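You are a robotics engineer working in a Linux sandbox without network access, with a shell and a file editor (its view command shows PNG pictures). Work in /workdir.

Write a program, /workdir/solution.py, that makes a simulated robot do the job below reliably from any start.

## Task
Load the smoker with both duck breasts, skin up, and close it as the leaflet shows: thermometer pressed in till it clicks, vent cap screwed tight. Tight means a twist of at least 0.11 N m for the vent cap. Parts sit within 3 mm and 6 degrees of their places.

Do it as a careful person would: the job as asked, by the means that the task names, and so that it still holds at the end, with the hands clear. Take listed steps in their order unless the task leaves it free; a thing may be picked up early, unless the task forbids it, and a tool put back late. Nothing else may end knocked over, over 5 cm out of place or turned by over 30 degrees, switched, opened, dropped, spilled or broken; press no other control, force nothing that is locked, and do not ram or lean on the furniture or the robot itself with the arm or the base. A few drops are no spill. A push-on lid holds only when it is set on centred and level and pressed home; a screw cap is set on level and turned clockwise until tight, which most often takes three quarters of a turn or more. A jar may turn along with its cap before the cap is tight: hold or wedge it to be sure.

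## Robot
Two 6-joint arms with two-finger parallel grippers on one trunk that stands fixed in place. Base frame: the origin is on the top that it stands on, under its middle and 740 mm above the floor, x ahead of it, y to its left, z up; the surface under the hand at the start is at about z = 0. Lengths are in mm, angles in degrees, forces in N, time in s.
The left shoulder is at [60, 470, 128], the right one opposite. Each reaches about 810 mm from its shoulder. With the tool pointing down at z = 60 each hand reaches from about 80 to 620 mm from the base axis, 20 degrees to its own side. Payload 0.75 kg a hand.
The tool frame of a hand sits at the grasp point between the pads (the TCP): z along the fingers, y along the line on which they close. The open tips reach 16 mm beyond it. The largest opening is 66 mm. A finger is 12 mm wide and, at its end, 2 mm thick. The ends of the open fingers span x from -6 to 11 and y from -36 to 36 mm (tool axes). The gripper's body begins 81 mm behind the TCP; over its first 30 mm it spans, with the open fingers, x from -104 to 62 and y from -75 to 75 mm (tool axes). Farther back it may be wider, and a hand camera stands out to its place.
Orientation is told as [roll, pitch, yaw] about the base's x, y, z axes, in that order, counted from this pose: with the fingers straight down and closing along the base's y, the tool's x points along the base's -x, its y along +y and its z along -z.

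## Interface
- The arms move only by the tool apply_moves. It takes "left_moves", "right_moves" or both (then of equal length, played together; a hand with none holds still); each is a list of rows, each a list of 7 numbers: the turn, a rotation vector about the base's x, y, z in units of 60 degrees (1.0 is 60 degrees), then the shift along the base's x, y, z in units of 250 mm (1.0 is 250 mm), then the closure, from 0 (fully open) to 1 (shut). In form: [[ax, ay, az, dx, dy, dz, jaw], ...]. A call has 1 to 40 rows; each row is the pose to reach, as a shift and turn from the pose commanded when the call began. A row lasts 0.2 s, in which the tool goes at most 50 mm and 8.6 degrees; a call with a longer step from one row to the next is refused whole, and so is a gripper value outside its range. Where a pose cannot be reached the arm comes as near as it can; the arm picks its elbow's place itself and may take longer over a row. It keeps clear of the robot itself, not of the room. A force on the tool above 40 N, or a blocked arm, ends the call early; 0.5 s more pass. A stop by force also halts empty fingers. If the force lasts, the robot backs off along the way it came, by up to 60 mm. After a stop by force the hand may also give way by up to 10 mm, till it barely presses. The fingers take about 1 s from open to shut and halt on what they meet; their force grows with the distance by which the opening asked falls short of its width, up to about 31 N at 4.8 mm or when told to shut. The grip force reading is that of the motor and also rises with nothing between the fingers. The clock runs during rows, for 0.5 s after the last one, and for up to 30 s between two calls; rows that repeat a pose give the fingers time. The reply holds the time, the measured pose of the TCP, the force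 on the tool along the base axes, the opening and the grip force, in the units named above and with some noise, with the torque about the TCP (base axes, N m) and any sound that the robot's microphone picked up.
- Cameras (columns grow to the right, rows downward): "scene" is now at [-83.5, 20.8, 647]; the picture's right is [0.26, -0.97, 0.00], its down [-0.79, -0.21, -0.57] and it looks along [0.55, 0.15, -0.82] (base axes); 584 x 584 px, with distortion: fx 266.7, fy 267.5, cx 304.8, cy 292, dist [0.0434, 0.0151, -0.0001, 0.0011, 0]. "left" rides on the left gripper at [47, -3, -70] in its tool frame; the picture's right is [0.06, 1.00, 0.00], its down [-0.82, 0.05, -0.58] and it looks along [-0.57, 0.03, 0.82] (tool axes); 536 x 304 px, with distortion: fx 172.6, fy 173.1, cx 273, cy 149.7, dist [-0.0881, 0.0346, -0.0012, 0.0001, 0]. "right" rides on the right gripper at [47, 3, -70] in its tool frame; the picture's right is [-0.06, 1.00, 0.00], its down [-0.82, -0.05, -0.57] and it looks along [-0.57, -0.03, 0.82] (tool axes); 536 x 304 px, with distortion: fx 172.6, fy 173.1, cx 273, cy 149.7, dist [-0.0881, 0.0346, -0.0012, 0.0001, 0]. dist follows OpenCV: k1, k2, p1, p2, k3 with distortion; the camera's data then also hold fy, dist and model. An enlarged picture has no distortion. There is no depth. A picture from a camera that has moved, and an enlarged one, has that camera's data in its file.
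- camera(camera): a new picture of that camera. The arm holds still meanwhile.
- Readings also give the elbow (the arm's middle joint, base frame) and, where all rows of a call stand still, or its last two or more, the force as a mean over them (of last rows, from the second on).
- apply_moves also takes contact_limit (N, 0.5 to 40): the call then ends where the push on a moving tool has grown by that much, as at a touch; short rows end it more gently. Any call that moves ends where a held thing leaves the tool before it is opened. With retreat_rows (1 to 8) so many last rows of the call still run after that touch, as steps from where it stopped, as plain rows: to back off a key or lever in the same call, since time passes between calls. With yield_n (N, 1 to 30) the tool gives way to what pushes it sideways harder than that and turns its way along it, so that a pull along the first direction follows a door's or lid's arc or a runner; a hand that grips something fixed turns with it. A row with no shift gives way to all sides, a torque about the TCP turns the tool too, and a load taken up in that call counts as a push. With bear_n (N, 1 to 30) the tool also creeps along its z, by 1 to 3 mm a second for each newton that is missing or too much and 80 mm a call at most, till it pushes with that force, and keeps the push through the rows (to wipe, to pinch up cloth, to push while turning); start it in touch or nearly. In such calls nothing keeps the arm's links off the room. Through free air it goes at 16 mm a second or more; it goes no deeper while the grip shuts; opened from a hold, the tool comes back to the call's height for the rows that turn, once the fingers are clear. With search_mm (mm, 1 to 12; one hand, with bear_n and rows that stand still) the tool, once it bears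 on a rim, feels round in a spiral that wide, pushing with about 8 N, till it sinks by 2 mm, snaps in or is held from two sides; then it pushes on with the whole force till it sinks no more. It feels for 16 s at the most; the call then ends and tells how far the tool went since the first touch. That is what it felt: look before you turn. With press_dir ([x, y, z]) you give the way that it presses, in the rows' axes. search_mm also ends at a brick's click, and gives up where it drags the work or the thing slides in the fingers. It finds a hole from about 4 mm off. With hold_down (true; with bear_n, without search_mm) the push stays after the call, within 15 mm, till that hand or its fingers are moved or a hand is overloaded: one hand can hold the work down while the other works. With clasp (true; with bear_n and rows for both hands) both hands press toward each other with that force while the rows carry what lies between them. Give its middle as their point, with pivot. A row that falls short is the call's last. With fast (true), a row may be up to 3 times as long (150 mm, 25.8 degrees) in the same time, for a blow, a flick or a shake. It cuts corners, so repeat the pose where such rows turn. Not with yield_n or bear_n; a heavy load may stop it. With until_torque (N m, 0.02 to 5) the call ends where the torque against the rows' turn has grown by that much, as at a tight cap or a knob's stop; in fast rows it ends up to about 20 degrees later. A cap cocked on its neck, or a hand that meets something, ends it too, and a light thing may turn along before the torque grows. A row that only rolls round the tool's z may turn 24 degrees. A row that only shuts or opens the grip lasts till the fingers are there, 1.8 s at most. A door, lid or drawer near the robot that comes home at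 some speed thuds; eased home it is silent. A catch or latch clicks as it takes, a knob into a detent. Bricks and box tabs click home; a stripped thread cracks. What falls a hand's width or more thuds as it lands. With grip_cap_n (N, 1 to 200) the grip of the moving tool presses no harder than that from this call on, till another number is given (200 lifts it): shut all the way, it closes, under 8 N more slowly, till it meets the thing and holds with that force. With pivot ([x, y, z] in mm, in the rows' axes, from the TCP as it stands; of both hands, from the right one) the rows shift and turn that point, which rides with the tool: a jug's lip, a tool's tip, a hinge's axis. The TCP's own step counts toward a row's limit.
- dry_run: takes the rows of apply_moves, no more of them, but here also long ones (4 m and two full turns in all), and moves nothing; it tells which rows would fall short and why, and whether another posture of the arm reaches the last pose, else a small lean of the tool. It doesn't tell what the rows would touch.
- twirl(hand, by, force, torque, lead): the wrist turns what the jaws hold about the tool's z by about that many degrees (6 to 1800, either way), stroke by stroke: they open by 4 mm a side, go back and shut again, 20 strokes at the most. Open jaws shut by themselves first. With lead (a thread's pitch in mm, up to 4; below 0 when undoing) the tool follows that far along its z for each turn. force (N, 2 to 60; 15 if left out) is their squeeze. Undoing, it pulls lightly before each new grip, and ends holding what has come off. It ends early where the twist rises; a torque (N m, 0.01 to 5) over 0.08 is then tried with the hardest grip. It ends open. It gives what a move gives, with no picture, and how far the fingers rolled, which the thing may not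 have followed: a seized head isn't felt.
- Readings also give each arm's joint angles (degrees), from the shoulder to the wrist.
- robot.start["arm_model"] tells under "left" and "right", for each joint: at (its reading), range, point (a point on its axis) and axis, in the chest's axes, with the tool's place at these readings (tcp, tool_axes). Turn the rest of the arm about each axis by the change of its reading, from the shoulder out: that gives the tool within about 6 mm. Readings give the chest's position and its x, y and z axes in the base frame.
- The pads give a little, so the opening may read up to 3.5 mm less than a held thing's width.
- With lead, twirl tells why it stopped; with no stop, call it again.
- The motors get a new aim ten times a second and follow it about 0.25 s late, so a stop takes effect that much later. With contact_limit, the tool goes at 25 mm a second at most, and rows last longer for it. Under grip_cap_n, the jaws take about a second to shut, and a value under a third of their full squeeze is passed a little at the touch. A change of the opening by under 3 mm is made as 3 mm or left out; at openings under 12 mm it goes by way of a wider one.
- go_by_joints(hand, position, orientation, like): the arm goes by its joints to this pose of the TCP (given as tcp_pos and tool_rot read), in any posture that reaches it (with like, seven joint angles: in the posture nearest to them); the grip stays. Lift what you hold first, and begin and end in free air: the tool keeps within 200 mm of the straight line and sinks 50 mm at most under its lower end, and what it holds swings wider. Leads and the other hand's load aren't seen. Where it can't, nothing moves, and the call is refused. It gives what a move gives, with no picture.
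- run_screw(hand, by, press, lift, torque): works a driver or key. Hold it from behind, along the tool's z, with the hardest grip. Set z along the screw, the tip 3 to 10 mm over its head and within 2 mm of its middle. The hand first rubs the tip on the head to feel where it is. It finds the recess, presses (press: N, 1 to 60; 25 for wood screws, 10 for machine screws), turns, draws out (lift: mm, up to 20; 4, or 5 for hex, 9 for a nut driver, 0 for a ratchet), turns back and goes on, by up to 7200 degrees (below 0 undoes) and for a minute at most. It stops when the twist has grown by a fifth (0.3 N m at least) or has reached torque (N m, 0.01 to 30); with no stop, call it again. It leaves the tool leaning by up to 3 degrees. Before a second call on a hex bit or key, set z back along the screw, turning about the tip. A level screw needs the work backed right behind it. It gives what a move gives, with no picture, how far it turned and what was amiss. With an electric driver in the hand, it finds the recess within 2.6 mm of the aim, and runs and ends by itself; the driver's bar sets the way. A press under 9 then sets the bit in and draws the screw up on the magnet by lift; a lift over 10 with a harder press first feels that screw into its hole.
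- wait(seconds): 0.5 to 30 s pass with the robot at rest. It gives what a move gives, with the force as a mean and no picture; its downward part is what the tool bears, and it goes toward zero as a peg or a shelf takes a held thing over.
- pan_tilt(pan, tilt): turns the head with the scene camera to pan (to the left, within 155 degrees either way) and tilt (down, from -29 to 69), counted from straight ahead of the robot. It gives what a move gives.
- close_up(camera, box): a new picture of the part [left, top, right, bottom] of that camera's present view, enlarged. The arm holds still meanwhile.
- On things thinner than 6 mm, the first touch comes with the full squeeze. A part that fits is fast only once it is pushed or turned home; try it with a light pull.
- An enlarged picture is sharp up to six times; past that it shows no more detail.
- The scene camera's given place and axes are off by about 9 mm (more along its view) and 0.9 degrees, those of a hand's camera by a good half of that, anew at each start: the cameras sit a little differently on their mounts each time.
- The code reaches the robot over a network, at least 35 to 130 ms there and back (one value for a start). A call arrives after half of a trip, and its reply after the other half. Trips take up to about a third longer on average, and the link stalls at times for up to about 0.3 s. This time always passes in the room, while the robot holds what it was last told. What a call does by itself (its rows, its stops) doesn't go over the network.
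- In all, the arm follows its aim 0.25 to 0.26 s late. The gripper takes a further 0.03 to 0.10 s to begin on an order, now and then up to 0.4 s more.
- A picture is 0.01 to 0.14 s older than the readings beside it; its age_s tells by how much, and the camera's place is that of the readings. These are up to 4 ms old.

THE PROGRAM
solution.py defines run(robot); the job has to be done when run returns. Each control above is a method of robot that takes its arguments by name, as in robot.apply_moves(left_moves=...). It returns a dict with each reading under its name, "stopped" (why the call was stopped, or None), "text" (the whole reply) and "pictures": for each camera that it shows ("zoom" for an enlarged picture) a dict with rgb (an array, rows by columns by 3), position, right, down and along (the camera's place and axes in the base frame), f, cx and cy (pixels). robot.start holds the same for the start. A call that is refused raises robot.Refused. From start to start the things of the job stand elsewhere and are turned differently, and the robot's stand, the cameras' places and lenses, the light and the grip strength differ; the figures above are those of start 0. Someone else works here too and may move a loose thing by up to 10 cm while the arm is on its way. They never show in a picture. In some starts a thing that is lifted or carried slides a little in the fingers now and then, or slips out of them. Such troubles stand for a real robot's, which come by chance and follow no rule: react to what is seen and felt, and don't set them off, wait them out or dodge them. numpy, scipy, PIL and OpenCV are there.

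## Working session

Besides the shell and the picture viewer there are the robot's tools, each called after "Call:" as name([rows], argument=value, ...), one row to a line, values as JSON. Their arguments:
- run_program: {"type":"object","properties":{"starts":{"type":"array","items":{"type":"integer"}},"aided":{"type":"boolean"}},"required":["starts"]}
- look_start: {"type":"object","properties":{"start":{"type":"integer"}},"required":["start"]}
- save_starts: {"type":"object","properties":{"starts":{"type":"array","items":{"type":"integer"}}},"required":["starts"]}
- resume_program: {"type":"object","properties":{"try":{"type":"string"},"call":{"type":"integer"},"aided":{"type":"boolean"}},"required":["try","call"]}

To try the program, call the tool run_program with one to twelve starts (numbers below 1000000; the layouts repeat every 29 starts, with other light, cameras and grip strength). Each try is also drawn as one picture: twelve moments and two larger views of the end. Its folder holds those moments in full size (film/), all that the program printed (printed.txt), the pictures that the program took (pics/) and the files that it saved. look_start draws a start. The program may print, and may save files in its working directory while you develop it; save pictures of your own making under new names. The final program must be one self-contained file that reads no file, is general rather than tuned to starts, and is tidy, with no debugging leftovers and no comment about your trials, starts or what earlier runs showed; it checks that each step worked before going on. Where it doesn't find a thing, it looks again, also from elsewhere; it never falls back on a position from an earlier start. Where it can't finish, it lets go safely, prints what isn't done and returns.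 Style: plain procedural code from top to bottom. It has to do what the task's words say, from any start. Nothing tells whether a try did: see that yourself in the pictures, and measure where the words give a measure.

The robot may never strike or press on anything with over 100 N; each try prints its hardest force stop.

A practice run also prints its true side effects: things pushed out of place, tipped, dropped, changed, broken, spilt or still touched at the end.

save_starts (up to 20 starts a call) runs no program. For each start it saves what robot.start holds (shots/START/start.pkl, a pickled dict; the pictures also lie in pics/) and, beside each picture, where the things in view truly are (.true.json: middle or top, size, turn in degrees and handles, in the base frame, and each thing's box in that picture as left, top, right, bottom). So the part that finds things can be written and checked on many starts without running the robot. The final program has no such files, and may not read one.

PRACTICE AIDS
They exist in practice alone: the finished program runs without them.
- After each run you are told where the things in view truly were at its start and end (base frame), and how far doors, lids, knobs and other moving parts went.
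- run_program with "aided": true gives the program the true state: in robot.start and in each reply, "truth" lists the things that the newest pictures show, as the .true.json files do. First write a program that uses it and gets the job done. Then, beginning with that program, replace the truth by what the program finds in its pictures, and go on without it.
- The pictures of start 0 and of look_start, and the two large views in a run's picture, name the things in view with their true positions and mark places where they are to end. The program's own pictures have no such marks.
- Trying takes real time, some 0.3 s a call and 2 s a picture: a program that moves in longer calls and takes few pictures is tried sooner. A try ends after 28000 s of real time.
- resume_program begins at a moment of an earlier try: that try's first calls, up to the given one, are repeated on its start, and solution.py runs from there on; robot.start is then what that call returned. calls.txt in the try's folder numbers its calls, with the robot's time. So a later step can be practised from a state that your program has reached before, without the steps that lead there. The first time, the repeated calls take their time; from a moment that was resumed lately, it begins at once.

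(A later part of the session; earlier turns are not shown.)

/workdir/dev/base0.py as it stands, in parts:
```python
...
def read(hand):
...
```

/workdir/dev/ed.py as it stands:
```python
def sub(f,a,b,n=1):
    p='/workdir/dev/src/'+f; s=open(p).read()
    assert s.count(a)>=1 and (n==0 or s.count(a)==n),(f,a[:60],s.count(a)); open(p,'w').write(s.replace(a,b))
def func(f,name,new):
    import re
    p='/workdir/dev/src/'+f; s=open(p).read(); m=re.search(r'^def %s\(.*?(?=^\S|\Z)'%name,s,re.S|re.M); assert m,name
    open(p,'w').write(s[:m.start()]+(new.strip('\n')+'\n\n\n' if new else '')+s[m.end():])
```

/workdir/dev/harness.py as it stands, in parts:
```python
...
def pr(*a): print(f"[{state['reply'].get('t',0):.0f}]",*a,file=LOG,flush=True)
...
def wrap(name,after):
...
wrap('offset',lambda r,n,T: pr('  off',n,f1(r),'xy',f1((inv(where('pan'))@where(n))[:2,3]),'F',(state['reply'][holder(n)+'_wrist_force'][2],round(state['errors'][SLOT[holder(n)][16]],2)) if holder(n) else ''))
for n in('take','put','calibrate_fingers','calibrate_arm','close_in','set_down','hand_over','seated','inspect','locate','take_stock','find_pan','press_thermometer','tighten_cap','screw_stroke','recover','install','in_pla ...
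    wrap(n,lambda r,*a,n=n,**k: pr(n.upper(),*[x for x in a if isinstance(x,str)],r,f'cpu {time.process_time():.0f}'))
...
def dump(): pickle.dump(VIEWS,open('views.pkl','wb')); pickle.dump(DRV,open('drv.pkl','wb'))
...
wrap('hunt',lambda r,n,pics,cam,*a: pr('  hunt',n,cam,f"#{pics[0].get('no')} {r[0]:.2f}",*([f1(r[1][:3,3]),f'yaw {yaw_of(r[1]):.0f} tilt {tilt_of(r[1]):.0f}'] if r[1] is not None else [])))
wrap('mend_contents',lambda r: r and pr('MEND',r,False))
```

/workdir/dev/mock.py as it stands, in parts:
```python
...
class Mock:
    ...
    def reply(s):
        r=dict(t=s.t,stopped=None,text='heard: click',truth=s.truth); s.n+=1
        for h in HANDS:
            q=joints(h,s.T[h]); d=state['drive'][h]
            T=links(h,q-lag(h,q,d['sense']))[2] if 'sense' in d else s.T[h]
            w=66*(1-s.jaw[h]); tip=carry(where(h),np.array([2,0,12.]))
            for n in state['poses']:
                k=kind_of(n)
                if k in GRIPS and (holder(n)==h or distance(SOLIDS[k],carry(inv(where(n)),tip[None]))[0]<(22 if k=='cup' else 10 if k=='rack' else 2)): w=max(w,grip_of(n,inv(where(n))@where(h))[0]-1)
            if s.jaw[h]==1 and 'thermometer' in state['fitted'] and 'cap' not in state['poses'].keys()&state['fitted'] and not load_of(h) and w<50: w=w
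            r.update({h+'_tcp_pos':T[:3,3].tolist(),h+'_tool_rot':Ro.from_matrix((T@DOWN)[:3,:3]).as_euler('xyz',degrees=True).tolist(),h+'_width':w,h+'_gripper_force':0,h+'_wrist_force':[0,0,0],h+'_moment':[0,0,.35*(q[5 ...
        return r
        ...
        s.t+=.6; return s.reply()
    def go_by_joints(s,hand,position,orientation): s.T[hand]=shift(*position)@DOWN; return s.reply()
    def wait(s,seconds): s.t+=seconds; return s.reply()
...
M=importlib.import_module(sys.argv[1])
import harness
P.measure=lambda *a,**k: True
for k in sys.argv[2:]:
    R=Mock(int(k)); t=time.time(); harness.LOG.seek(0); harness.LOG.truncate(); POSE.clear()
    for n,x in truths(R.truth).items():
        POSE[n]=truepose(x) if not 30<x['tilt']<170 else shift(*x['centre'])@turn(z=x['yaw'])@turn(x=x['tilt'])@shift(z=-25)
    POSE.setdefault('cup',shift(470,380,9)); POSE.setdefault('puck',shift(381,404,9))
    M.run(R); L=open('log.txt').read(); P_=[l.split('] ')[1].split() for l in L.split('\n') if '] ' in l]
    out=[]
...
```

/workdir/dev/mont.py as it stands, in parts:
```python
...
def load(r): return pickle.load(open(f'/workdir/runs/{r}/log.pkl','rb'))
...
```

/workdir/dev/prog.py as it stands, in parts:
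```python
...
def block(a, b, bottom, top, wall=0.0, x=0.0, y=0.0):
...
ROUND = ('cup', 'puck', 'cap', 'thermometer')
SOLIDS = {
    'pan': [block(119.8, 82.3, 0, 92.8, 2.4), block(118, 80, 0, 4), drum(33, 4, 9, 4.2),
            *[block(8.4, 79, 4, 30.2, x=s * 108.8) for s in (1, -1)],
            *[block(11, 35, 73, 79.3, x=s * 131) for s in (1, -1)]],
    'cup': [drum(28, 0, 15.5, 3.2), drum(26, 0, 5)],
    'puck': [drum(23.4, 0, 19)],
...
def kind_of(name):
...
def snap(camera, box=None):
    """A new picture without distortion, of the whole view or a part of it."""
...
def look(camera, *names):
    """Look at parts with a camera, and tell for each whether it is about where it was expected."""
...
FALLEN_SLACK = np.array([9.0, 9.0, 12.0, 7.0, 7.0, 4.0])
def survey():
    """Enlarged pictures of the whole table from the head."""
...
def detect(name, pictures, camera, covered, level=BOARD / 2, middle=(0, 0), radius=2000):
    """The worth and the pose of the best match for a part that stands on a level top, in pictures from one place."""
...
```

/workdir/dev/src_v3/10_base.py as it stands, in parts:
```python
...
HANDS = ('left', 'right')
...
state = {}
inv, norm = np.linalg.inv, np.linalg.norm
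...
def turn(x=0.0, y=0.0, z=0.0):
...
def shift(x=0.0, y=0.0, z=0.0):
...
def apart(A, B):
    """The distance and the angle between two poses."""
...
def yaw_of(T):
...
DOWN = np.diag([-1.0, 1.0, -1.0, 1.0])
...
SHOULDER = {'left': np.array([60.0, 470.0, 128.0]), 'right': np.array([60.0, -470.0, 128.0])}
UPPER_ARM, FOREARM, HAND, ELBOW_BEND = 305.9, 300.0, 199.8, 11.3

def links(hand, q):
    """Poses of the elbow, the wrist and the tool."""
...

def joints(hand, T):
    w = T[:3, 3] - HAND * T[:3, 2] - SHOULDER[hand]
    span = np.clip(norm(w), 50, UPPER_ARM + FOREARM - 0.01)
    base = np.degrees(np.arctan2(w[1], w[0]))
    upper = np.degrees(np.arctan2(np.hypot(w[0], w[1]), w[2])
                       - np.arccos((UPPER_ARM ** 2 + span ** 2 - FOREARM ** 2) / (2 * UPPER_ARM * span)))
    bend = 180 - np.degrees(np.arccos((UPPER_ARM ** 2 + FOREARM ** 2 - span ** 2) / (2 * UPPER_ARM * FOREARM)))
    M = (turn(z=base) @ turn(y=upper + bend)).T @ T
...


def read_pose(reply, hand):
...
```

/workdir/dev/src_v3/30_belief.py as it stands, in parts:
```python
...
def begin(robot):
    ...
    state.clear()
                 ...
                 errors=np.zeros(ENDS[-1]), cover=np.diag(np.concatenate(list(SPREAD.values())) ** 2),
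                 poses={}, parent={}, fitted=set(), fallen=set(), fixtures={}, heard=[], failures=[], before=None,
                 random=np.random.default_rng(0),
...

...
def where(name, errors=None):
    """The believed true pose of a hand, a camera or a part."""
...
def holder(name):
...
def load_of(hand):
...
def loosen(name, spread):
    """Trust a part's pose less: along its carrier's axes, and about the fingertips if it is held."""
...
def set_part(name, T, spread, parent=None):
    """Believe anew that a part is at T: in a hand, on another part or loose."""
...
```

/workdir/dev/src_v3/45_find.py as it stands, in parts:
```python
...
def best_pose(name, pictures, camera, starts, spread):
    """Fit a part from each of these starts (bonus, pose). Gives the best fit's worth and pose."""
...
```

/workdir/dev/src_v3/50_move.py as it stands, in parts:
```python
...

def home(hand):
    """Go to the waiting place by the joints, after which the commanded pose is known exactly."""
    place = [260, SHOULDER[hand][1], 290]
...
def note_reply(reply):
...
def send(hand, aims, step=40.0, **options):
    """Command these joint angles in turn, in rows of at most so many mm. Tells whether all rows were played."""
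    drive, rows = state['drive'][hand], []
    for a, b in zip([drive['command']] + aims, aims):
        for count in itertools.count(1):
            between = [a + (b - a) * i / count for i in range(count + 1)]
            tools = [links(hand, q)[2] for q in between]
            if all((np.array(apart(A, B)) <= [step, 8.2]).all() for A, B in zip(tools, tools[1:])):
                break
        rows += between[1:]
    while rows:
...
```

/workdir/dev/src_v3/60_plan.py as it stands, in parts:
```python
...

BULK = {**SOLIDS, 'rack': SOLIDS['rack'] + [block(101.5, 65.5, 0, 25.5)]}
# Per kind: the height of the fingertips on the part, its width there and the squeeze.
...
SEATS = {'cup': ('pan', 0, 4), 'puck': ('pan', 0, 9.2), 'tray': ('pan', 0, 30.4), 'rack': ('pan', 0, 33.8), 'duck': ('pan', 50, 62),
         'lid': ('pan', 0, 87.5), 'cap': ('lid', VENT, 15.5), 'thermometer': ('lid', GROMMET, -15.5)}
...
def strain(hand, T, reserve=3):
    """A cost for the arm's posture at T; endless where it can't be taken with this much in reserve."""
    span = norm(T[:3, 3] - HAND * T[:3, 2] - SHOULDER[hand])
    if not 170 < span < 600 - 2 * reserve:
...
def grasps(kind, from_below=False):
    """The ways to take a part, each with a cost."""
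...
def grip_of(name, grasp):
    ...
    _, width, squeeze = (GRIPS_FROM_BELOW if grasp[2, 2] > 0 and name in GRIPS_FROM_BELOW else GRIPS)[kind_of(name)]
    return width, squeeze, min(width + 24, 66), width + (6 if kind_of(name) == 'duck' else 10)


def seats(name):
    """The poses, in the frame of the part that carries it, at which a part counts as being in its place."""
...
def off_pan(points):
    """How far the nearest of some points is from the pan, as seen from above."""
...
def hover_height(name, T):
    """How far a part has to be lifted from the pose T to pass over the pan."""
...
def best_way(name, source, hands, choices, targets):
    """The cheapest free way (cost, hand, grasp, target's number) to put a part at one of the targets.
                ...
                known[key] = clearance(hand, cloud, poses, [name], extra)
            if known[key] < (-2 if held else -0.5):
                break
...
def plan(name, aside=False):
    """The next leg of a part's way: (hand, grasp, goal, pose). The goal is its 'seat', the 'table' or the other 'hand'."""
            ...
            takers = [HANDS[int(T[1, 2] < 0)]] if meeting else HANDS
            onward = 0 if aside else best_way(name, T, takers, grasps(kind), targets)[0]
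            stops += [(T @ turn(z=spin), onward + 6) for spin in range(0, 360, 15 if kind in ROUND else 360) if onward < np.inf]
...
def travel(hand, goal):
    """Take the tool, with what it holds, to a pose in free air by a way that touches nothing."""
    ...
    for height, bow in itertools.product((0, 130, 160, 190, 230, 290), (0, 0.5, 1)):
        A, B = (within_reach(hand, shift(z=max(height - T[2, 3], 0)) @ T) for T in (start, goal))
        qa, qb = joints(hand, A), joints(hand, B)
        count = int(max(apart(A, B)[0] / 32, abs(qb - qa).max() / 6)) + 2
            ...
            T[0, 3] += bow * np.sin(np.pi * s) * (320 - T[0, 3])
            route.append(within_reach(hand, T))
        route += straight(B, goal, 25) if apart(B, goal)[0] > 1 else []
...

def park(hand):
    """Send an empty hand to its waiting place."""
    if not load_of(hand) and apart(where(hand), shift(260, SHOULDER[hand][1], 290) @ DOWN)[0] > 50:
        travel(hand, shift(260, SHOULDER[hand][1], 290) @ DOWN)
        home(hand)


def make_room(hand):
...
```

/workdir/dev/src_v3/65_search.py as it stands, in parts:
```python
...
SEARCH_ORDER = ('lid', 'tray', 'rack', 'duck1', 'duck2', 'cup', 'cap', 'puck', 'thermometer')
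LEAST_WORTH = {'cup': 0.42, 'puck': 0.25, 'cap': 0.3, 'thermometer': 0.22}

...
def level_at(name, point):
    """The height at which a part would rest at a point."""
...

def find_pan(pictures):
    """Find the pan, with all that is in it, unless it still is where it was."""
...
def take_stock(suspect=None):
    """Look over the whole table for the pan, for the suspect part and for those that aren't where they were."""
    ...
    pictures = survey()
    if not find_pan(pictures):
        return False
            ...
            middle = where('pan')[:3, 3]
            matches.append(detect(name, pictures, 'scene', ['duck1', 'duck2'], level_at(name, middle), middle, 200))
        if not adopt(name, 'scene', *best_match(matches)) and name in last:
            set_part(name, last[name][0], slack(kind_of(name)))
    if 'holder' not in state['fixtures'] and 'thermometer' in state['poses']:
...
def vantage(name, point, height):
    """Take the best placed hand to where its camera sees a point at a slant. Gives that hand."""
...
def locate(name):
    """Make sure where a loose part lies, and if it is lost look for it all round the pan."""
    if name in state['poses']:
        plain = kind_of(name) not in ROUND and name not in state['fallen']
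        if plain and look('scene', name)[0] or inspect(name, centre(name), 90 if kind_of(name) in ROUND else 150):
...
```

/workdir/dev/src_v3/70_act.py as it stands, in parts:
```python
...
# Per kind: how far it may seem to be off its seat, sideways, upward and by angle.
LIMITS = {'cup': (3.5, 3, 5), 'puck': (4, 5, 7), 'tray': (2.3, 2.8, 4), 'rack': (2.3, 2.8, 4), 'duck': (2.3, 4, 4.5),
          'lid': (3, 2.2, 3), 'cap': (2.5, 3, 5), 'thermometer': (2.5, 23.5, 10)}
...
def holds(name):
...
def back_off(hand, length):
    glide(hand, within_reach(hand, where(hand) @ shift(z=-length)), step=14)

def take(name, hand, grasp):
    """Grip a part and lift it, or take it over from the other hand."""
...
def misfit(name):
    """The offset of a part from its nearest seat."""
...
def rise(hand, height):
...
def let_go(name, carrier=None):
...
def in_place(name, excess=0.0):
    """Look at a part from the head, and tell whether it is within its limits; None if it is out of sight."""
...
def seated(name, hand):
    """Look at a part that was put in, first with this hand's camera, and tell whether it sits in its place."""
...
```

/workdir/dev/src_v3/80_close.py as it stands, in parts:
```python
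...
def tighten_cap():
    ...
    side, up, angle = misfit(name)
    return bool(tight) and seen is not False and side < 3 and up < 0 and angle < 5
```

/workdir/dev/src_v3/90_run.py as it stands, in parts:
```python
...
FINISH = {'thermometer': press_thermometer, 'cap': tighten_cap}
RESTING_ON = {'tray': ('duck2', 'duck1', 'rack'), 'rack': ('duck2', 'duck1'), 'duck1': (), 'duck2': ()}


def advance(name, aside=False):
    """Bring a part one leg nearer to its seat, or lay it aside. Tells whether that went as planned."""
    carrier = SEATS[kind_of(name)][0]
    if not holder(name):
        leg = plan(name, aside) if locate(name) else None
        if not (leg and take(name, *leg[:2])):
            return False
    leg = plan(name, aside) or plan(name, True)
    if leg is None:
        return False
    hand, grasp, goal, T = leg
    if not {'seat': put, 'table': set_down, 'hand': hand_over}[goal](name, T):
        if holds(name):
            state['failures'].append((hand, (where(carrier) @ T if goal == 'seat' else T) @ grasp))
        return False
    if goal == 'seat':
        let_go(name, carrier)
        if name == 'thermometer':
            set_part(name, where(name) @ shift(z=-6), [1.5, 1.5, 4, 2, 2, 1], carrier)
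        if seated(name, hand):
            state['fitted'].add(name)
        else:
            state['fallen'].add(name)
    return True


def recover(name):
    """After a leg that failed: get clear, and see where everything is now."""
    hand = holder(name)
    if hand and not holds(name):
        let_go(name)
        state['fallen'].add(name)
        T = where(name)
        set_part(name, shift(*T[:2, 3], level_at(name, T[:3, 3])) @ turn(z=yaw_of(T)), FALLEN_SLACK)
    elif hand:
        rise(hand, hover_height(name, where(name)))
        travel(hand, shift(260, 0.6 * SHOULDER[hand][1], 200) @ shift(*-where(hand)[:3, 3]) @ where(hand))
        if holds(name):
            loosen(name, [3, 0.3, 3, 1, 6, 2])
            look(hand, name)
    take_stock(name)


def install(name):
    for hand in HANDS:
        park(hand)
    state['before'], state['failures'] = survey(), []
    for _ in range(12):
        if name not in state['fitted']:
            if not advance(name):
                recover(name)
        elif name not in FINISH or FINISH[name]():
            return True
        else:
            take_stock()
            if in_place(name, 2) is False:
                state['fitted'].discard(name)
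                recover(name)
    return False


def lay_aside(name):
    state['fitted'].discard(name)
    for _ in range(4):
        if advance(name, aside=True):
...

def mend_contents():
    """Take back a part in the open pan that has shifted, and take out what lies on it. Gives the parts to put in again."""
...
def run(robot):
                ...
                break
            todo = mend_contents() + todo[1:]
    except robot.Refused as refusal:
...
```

View /workdir/view/a.png

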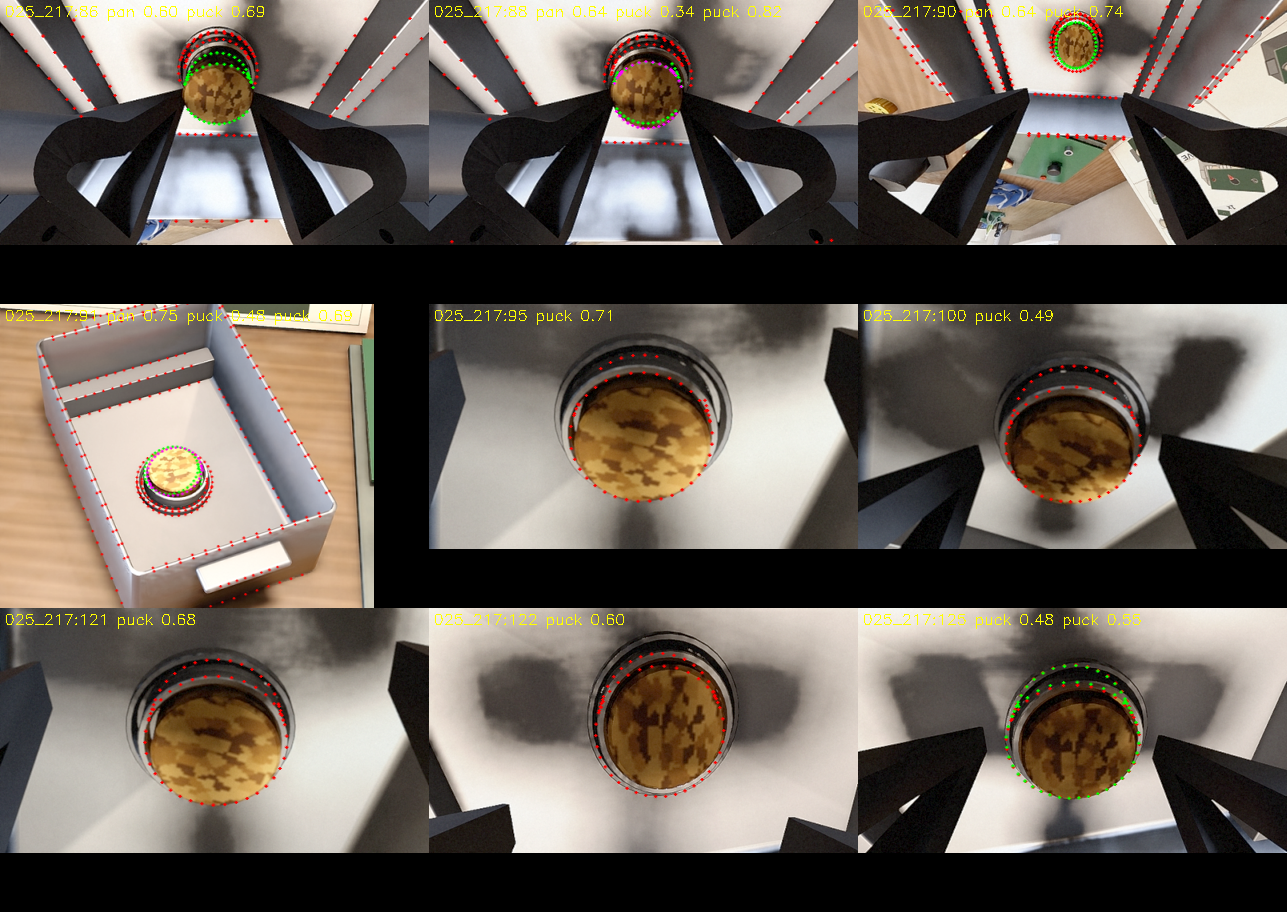

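```bash
cd /workdir/dev; cat > e1.py <<'E'
from ed import *
# slow near stretch, anchor
func('50_move.py','home','''
def anchor(hand, T):
    """Go to a pose nearby by the joints, after which the commanded pose is known exactly."""
    R = T @ DOWN
    angles = np.degrees([np.arctan2(R[2, 1], R[2, 2]), np.arcsin(-R[2, 0]), np.arctan2(R[1, 0], R[0, 0])])
    note_reply(state['robot'].go_by_joints(hand=hand, position=T[:3, 3].tolist(), orientation=angles.tolist(),
                                           like=state['reply'][hand + '_joint angles']))
    state['drive'][hand].update(command=joints(hand, T), sense=np.zeros(6), bias=np.zeros(6))
''')
sub('50_move.py','''    """Command these joint angles in turn, in rows of at most so many mm. Tells whether all rows were played."""
    drive, rows = state['drive'][hand], []
    for a, b in zip([drive['command']] + aims, aims):
        for count in itertools.count(1):
''','''    """Command these joint angles in turn, in rows of at most so many mm. Tells whether all rows were played.

    A stretched arm goes slowly, since its motors' torques read as large forces.
    """
    drive, rows = state['drive'][hand], []
    for a, b in zip([drive['command']] + aims, aims):
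        pace = max((min(a[2], b[2]) - ELBOW_BEND) ** 2 / 450, 0.8)
        for count in itertools.count(int(abs(b - a)[1:3].max() / pace) + 1):
''')
sub('10_base.py',"UPPER_ARM, FOREARM,","WAITING = {hand: shift(260, SHOULDER[hand][1], 290) @ DOWN for hand in HANDS}\nUPPER_ARM, FOREARM,")
sub('10_base.py','''def joints(hand, T):
    w = T[:3, 3] - HAND * T[:3, 2] - SHOULDER[hand]
''','''def wrist_of(hand, T):
    """The place of the wrist, counted from the shoulder."""
    return T[:3, 3] - HAND * T[:3, 2] - SHOULDER[hand]


def joints(hand, T):
    w = wrist_of(hand, T)
''')
sub('60_plan.py',"span = norm(T[:3, 3] - HAND * T[:3, 2] - SHOULDER[hand])","span = norm(wrist_of(hand, T))")
func('60_plan.py','within_reach','''
def within_reach(hand, T, span=596.0):
    """T, drawn toward the shoulder as far as the arm needs it."""
    wrist = wrist_of(hand, T)
    radius = norm(wrist[:2])
    allowed = np.clip(radius, 120, np.sqrt(span ** 2 - wrist[2] ** 2))
    return shift(*wrist[:2] * (allowed / radius - 1)) @ T
''')
sub('60_plan.py',"""        A, B = (within_reach(hand, shift(z=max(height - T[2, 3], 0)) @ T) for T in (start, goal))
""","""        A, B = (within_reach(hand, shift(z=max(height - T[2, 3], 0)) @ T, max(norm(wrist_of(hand, T)), 565)) for T in (start, goal))
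""")
sub('60_plan.py',"route.append(within_reach(hand, T))","route.append(within_reach(hand, T, max(norm(wrist_of(hand, A)), norm(wrist_of(hand, B)), 565)))")
func('60_plan.py','park','''
def park(hand):
    """Send an empty hand to its waiting place."""
    if not load_of(hand) and apart(where(hand), WAITING[hand])[0] > 50:
        travel(hand, WAITING[hand])
        anchor(hand, WAITING[hand])
''')
sub('90_run.py',"        home(hand)\n","        anchor(hand, WAITING[hand])\n")
# ducks in the pan, tolerances
sub('60_plan.py',"BULK = {**SOLIDS, 'rack': SOLIDS['rack'] + [block(101.5, 65.5, 0, 25.5)]}","BULK = {**SOLIDS, 'rack': [block(3, 22, 46, 56), block(101.5, 65.5, 0, 25.5)]}")
sub('60_plan.py',"""    return width, squeeze, min(width + 24, 66), width + (6 if kind_of(name) == 'duck' else 10)
""","""    if kind_of(name) == 'duck':
        return width, squeeze, 66 if holder(name) or off_pan(where(name)[:3, 3]) > 0 else 62, 61
    return width, squeeze, min(width + 24, 66), width + 10
""")
sub('60_plan.py',"if known[key] < (-2 if held else -0.5):","if known[key] < (-2 if held else -0.5) - 0.6 * min(state['setbacks'], 5):")
sub('60_plan.py',"onward = 0 if aside else best_way(name, T, takers, grasps(kind), targets)[0]","onward = min(best_way(name, T, takers, grasps(kind), targets)[0], 50 if aside else np.inf)")
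sub('30_belief.py',"failures=[], before=None,","failures=[], setbacks=0, before=None,")
# pan search
func('65_search.py','find_pan','''
def find_pan(pictures, camera):
    """Find the pan, with all that is in it, in pictures from one place."""
    top = 'lid' if 'lid' in state['fitted'] else 'pan'
    former = where('pan') if 'pan' in state['poses'] else None
    near = () if former is None else (former[:3, 3], 280)
    worth, T = detect(top, pictures, camera, ['leaflet'], SEATS['lid'][2] * (top == 'lid'), *near)
    if worth < 0.3:
        return False
    yaw = 0 if former is None else yaw_of(former)
    set_part('pan', shift(*T[:2, 3]) @ turn(z=yaw + (yaw_of(T) - yaw + 90) % 180 - 90), PAN_SLACK)
    if look(camera, 'pan')[0]:
        return True
    if former is None:
        del state['poses']['pan'], state['parent']['pan']
    else:
        set_part('pan', former, PAN_SLACK)
    return False


def locate_pan(pictures):
    """Make sure where the pan stands: from the head, or else from a hand high over the table."""
    if 'pan' in state['poses'] and look('scene', 'pan')[0] or find_pan(pictures, 'scene'):
        return True
    for y in (150, -50):
        hand = vantage('pan', np.array([340, y, 0]), 280)
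        found = hand and find_pan([snap(hand)], hand)
        if hand:
            park(hand)
        if found:
            return True
    return False
''')
sub('65_search.py',"    if not find_pan(pictures):","    if not locate_pan(pictures):")
sub('65_search.py',"LEAST_WORTH = {","PAN_SLACK = [10, 10, 0.3, 0.15, 0.15, 3]\nLEAST_WORTH = {")
# seating
sub('70_act.py',"'duck': (2.3, 4, 4.5)","'duck': (2.5, 4, 4.5)")
func('90_run.py','advance','''
def advance(name, aside=False):
    """Bring a part one leg nearer to its seat, or lay it aside. Tells whether that went as planned."""
    carrier, _, z = SEATS[kind_of(name)]
    if not holder(name):
        leg = plan(name, aside) if locate(name) else None
        if not (leg and take(name, *leg[:2])):
            return False
    leg = plan(name, aside) or plan(name, True)
    if leg is None:
        return False
    hand, grasp, goal, T = leg
    if not {'seat': put, 'table': set_down, 'hand': hand_over}[goal](name, T):
        if holds(name):
            state['failures'].append((hand, (where(carrier) @ T if goal == 'seat' else T) @ grasp))
        return False
    if goal != 'seat':
        return True
    let_go(name, carrier)
    T = inv(where(carrier)) @ where(name)
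    loose = name == 'thermometer'
    set_part(name, where(carrier) @ shift(*T[:2, 3], z + 14 * loose) @ turn(z=yaw_of(T)), [2, 2, 2 + 2 * loose, 2, 2, 1.5], carrier)
    if seated(name, hand):
        state['fitted'].add(name)
    return name in state['fitted']
''')
func('90_run.py','recover','''
def recover(name):
    """After a leg that failed: get clear, and see where everything is now. Tells whether the pan was found."""
    hand = holder(name)
    state['setbacks'] += 1
    if holds(name):
        rise(hand, hover_height(name, where(name)))
    if holds(name) and travel(hand, shift(260, 0.88 * SHOULDER[hand][1], 200) @ shift(*-where(hand)[:3, 3]) @ where(hand)):
        anchor(hand, links(hand, state['q'][hand])[2])
        loosen(name, [3, 0.3, 3, 1, 6, 2])
        look(hand, name)
    if hand and not holds(name):
        let_go(name)
        state['fallen'].add(name)
        T = where(name)
        set_part(name, shift(*T[:2, 3], level_at(name, T[:3, 3])) @ turn(z=yaw_of(T)), FALLEN_SLACK)
    return take_stock(name) or take_stock(name)
''')
func('90_run.py','install','''
def install(name):
    for hand in HANDS:
        park(hand)
    state.update(before=survey(), failures=[], setbacks=0)
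    for _ in range(14):
        if name not in state['fitted']:
            if advance(name):
                continue
        elif name not in FINISH or FINISH[name]():
            return True
        elif take_stock() and in_place(name, 2) is not False:
            continue
        state['fitted'].discard(name)
        if not recover(name):
            return False
        if name in state['poses'] and not holder(name) and misfit(name)[0] < 8 and in_place(name, min(0.2 * state['setbacks'] - 0.2, 0.6)):
            set_part(name, where(name), [1, 1, 1, 1, 1, 1], SEATS[kind_of(name)][0])
            state['fitted'].add(name)
    return False
''')
func('90_run.py','mend_contents','''
def mend_contents(last):
    """If the last part shifted one next to it, take that one back, and take out what lies on it. Gives the parts to put in again."""
    for name in NEIGHBOURS.get(last, ()) if state['setbacks'] else ():
        loosen(name, [1.5, 1.5, 0, 0, 0, 1])
        if name in state['fitted'] and in_place(name, 0.9) is False:
            removed = [other for other in RESTING_ON.get(name, ()) if other in state['fitted'] and lay_aside(other)]
            state['fitted'].discard(name)
            return [name, *reversed(removed)]
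    return []
''')
sub('90_run.py',"RESTING_ON = {'tray': ('duck2', 'duck1', 'rack'), 'rack': ('duck2', 'duck1'), 'duck1': (), 'duck2': ()}","NEIGHBOURS = {'rack': ('tray',), 'duck1': ('rack',), 'duck2': ('rack', 'duck1')}\nRESTING_ON = {'tray': ('rack',), 'rack': ('duck2', 'duck1')}")
sub('90_run.py',"todo = mend_contents() + todo[1:]","todo = mend_contents(todo[0]) + todo[1:]")
sub('65_search.py',"plain = kind_of(name) not in ROUND and name not in state['fallen']","plain = kind_of(name) not in ROUND and name not in state['fallen'] and state['setbacks'] < 2")
E
python e1.py && ./build.sh && grep -n "home(" prog.py; python - <<'E'
import re
s=open('/workdir/dev/harness.py').read()
s=s.replace("wrap('mend_contents',lambda r: r and pr('MEND',r,False))","wrap('mend_contents',lambda r,*a: r and pr('MEND',r,False))")
s=s.replace("'take_stock','find_pan',","'take_stock','locate_pan',")
s+='''
def keep_state(tag): pickle.dump({k:v for k,v in state.items() if k not in('robot','lens','before','reply')}|{'reply':{k:v for k,v in state['reply'].items() if k!='pictures'}},open(f"state_{tag}.pkl",'wb'))
wrap('plan',lambda r,n,*a: r or keep_state(f"{n}_{state['reply'].get('t',0):.0f}"))
'''
open('/workdir/dev/harness.py','w').write(s)
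for f in('mock.py','mock2.py'):
    s=open('/workdir/dev/'+f).read()
    s=s.replace("def go_by_joints(s,hand,position,orientation): s.T[hand]=shift(*position)@DOWN; return s.reply()","def go_by_joints(s,hand,position,orientation,like): s.T[hand]=read_pose({'h_tcp_pos':position,'h_tool_rot':orientation},'h'); return s.reply()")
    s=s.replace("r.update({h+'_tcp_pos'","r.update({h+'_joint angles':[0]*7,h+'_tcp_pos'")
    open('/workdir/dev/'+f,'w').write(s)
E
python - <<'E'
import pickle; s=pickle.load(open('/workdir/shots/0/start.pkl','rb')); print([k for k in s if k!='pictures'], s['left_joint angles'] if 'left_joint angles' in s else None)
E
grep -m2 go_by ../runs/025_start203/calls.txt | cut -c1-300
```

```text
['stopped', 'text', 't', 'left_tcp_pos', 'left_tool_rot', 'left_wrist_force', 'left_moment', 'left_width', 'left_gripper_force', 'left_joint angles', 'left_elbow', 'right_tcp_pos', 'right_tool_rot', 'right_wrist_force', 'right_moment', 'right_width', 'right_gripper_force', 'right_joint angles', 'right_elbow', 'chest position', 'chest axes', 'head pan, tilt', 'arm_model'] [12.6, -9.6, 0.0, 90.8, -0.1, 99.4, 12.6]
1 1.6 s go_by_joints
2 2.8 s go_by_joints
```

```bash
cd /workdir/dev; cat > e2.py <<'E'
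from ed import *
sub('65_search.py','''def find_pan(''','''def seat_match(name, pictures, camera):
    """The worth and the pose of the best match for a part in its seat."""
    loose = name == 'thermometer'
    starts = [(0, where(SEATS[kind_of(name)][0]) @ seat @ shift(z=10 * loose)) for seat in seats(name)[:4]]
    worth, T = best_pose(name, pictures, camera, starts, np.array([2, 2, 2 + 5 * loose, 2, 2, 2]))
    return worth + 0.03, T


def find_pan(''')
sub('65_search.py','''            matches.append(detect(name, pictures, 'scene', ['duck1', 'duck2'], level_at(name, middle), middle, 200))
''','''            matches.append(detect(name, pictures, 'scene', ['duck1', 'duck2'], level_at(name, middle), middle, 200))
            matches.append(seat_match(name, pictures, 'scene'))
''')
E
python e2.py; ./build.sh; (timeout 560 python mock.py exp12 0 2 3 2>&1 | grep -v '^The' & timeout 560 python mock2.py exp12 5 15 22 | grep -v '^The' ; wait)
```

```text
Not done: cap
== 0 846s 1191c cpu 14 cup:l0 puc:l0 tra:l0 rac:l0 duc:l8 duc:r0 >140,0 duc:l0 lid:l32 the:r32 cap:l0 [TIGHTEN_CAP False cpu] [TIGHTEN_CAP False cpu] [TIGHTEN_CAP False cpu] [TIGHTEN_CAP False cpu] [TIGHTEN_CAP False cpu] [TIGHTEN_CAP False cpu] [TIGHTEN_CAP False cpu] [TIGHTEN_CAP False cpu] [TIGHTEN_CAP False cpu] [TIGHTEN_CAP False cpu] [TIGHTEN_CAP False cpu] [TIGHTEN_CAP False cpu] [TIGHTEN_CAP False cpu] [INSTALL cap False]
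Not done: cap
== 2 866s 1070c cpu 15 cup:l0 puc:l0 tra:l0 rac:l0 duc:l8 duc:r24 lid:r24 the:r164 the:r164 >260,0 cap:r16 >110,0 cap:l8 [TIGHTEN_CAP False cpu] [TIGHTEN_CAP False cpu] [TIGHTEN_CAP False cpu] [TIGHTEN_CAP False cpu] [TIGHTEN_CAP False cpu] [TIGHTEN_CAP False cpu] [TIGHTEN_CAP False cpu] [TIGHTEN_CAP False cpu] [TIGHTEN_CAP False cpu] [TIGHTEN_CAP False cpu] [TIGHTEN_CAP False cpu] [TIGHTEN_CAP False cpu] [INSTALL cap False]
Not done: cap
== 3 895s 1219c cpu 24 cup:l0 puc:l0 tra:l0 rac:l0 duc:l8 duc:r16 >110,0 duc:l16 lid:l32 the:r8 >76,49 the:l16 cap:l0 [TIGHTEN_CAP False cpu] [TIGHTEN_CAP False cpu] [TIGHTEN_CAP False cpu] [TIGHTEN_CAP False cpu] [TIGHTEN_CAP False cpu] [TIGHTEN_CAP False cpu] [TIGHTEN_CAP False cpu] [TIGHTEN_CAP False cpu] [TIGHTEN_CAP False cpu] [TIGHTEN_CAP False cpu] [TIGHTEN_CAP False cpu] [TIGHTEN_CAP False cpu] [TIGHTEN_CAP False cpu] [INSTALL cap 
Not done: cap
== 5 886s 1114c cpu 13 cup:l0 >140,60 cup:r0 puc:l24 tra:l24 rac:l26 duc:r0 duc:r0 lid:r0 the:r24 cap:r0 [TIGHTEN_CAP False cpu] [TIGHTEN_CAP False cpu] [TIGHTEN_CAP False cpu] [TIGHTEN_CAP False cpu] [TIGHTEN_CAP False cpu] [TIGHTEN_CAP False cpu] [TIGHTEN_CAP False cpu] [TIGHTEN_CAP False cpu] [TIGHTEN_CAP False cpu] [TIGHTEN_CAP False cpu] [TIGHTEN_CAP False cpu] [TIGHTEN_CAP False cpu] [TIGHTEN_CAP False cpu] [INSTALL cap False]
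Not done: cap
== 15 854s 1194c cpu 13 cup:l0 puc:l0 tra:l0 rac:l0 duc:l8 duc:r16 >110,0 duc:l16 lid:l24 the:r32 cap:l0 [TIGHTEN_CAP False cpu] [TIGHTEN_CAP False cpu] [TIGHTEN_CAP False cpu] [TIGHTEN_CAP False cpu] [TIGHTEN_CAP False cpu] [TIGHTEN_CAP False cpu] [TIGHTEN_CAP False cpu] [TIGHTEN_CAP False cpu] [TIGHTEN_CAP False cpu] [TIGHTEN_CAP False cpu] [TIGHTEN_CAP False cpu] [TIGHTEN_CAP False cpu] [TIGHTEN_CAP False cpu] [INSTALL cap False]
Not done: cap
== 22 919s 1145c cpu 33 cup:l0 puc:l0 tra:l0 rac:l0 duc:r16 >110,0 duc:l16 duc:r16 >140,0 duc:l0 lid:r32 the:r8 >106,19 the:l32 cap:r16 [TIGHTEN_CAP False cpu] [TIGHTEN_CAP False cpu] [TIGHTEN_CAP False cpu] [TIGHTEN_CAP False cpu] [TIGHTEN_CAP False cpu] [TIGHTEN_CAP False cpu] [TIGHTEN_CAP False cpu] [TIGHTEN_CAP False cpu] [TIGHTEN_CAP False cpu] [TIGHTEN_CAP False cpu] [TIGHTEN_CAP False cpu] [TIGHTEN_CAP False cpu] [TIGHTEN_CAP False c
```

```bash
cd /workdir/dev; python - <<'E'
for f in('mock.py','mock2.py'):
    s=open(f).read()
    s=s.replace("import harness\n","import harness\n_ss=P.screw_stroke\ndef ss(h):\n    r=_ss(h)\n    if r: state['poses']['cap']=state['poses']['cap']@shift(z=-3.5)\n    return r\nP.screw_stroke=ss\n")
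    open(f,'w').write(s)
from ed import *
sub('80_close.py','side < 3 and up < 0 and','side < 3 and up < -1 and')
E
./build.sh; timeout 560 python mock.py exp12 7 2>&1 | grep -v '^The'; grep -h "off cap" ../runs/025_start2{03,08,11,14,17,20}/log.txt | awk '{print $1,$4,$5,$6}' | awk '{k=$3<-1.2; if(k) printf "%s ",$0; }'
```

```text
== 7 394s 501c cpu 31 cup:l0 puc:l0 tra:l0 rac:l0 duc:l8 duc:r0 >140,0 duc:l0 lid:r32 the:r24 >106,19 the:l32 cap:r16
[1119] 0.7 -3.5 0.7 [774] 0.9 -3.0 0.4 [728] 0.9 -1.9 1.2 [646] 1.1 -1.7 0.5 [829] 1.3 -3.7 0.5 [1022] 0.7 -1.5 0.4 [729] 1.0 -4.5 0.8 
```

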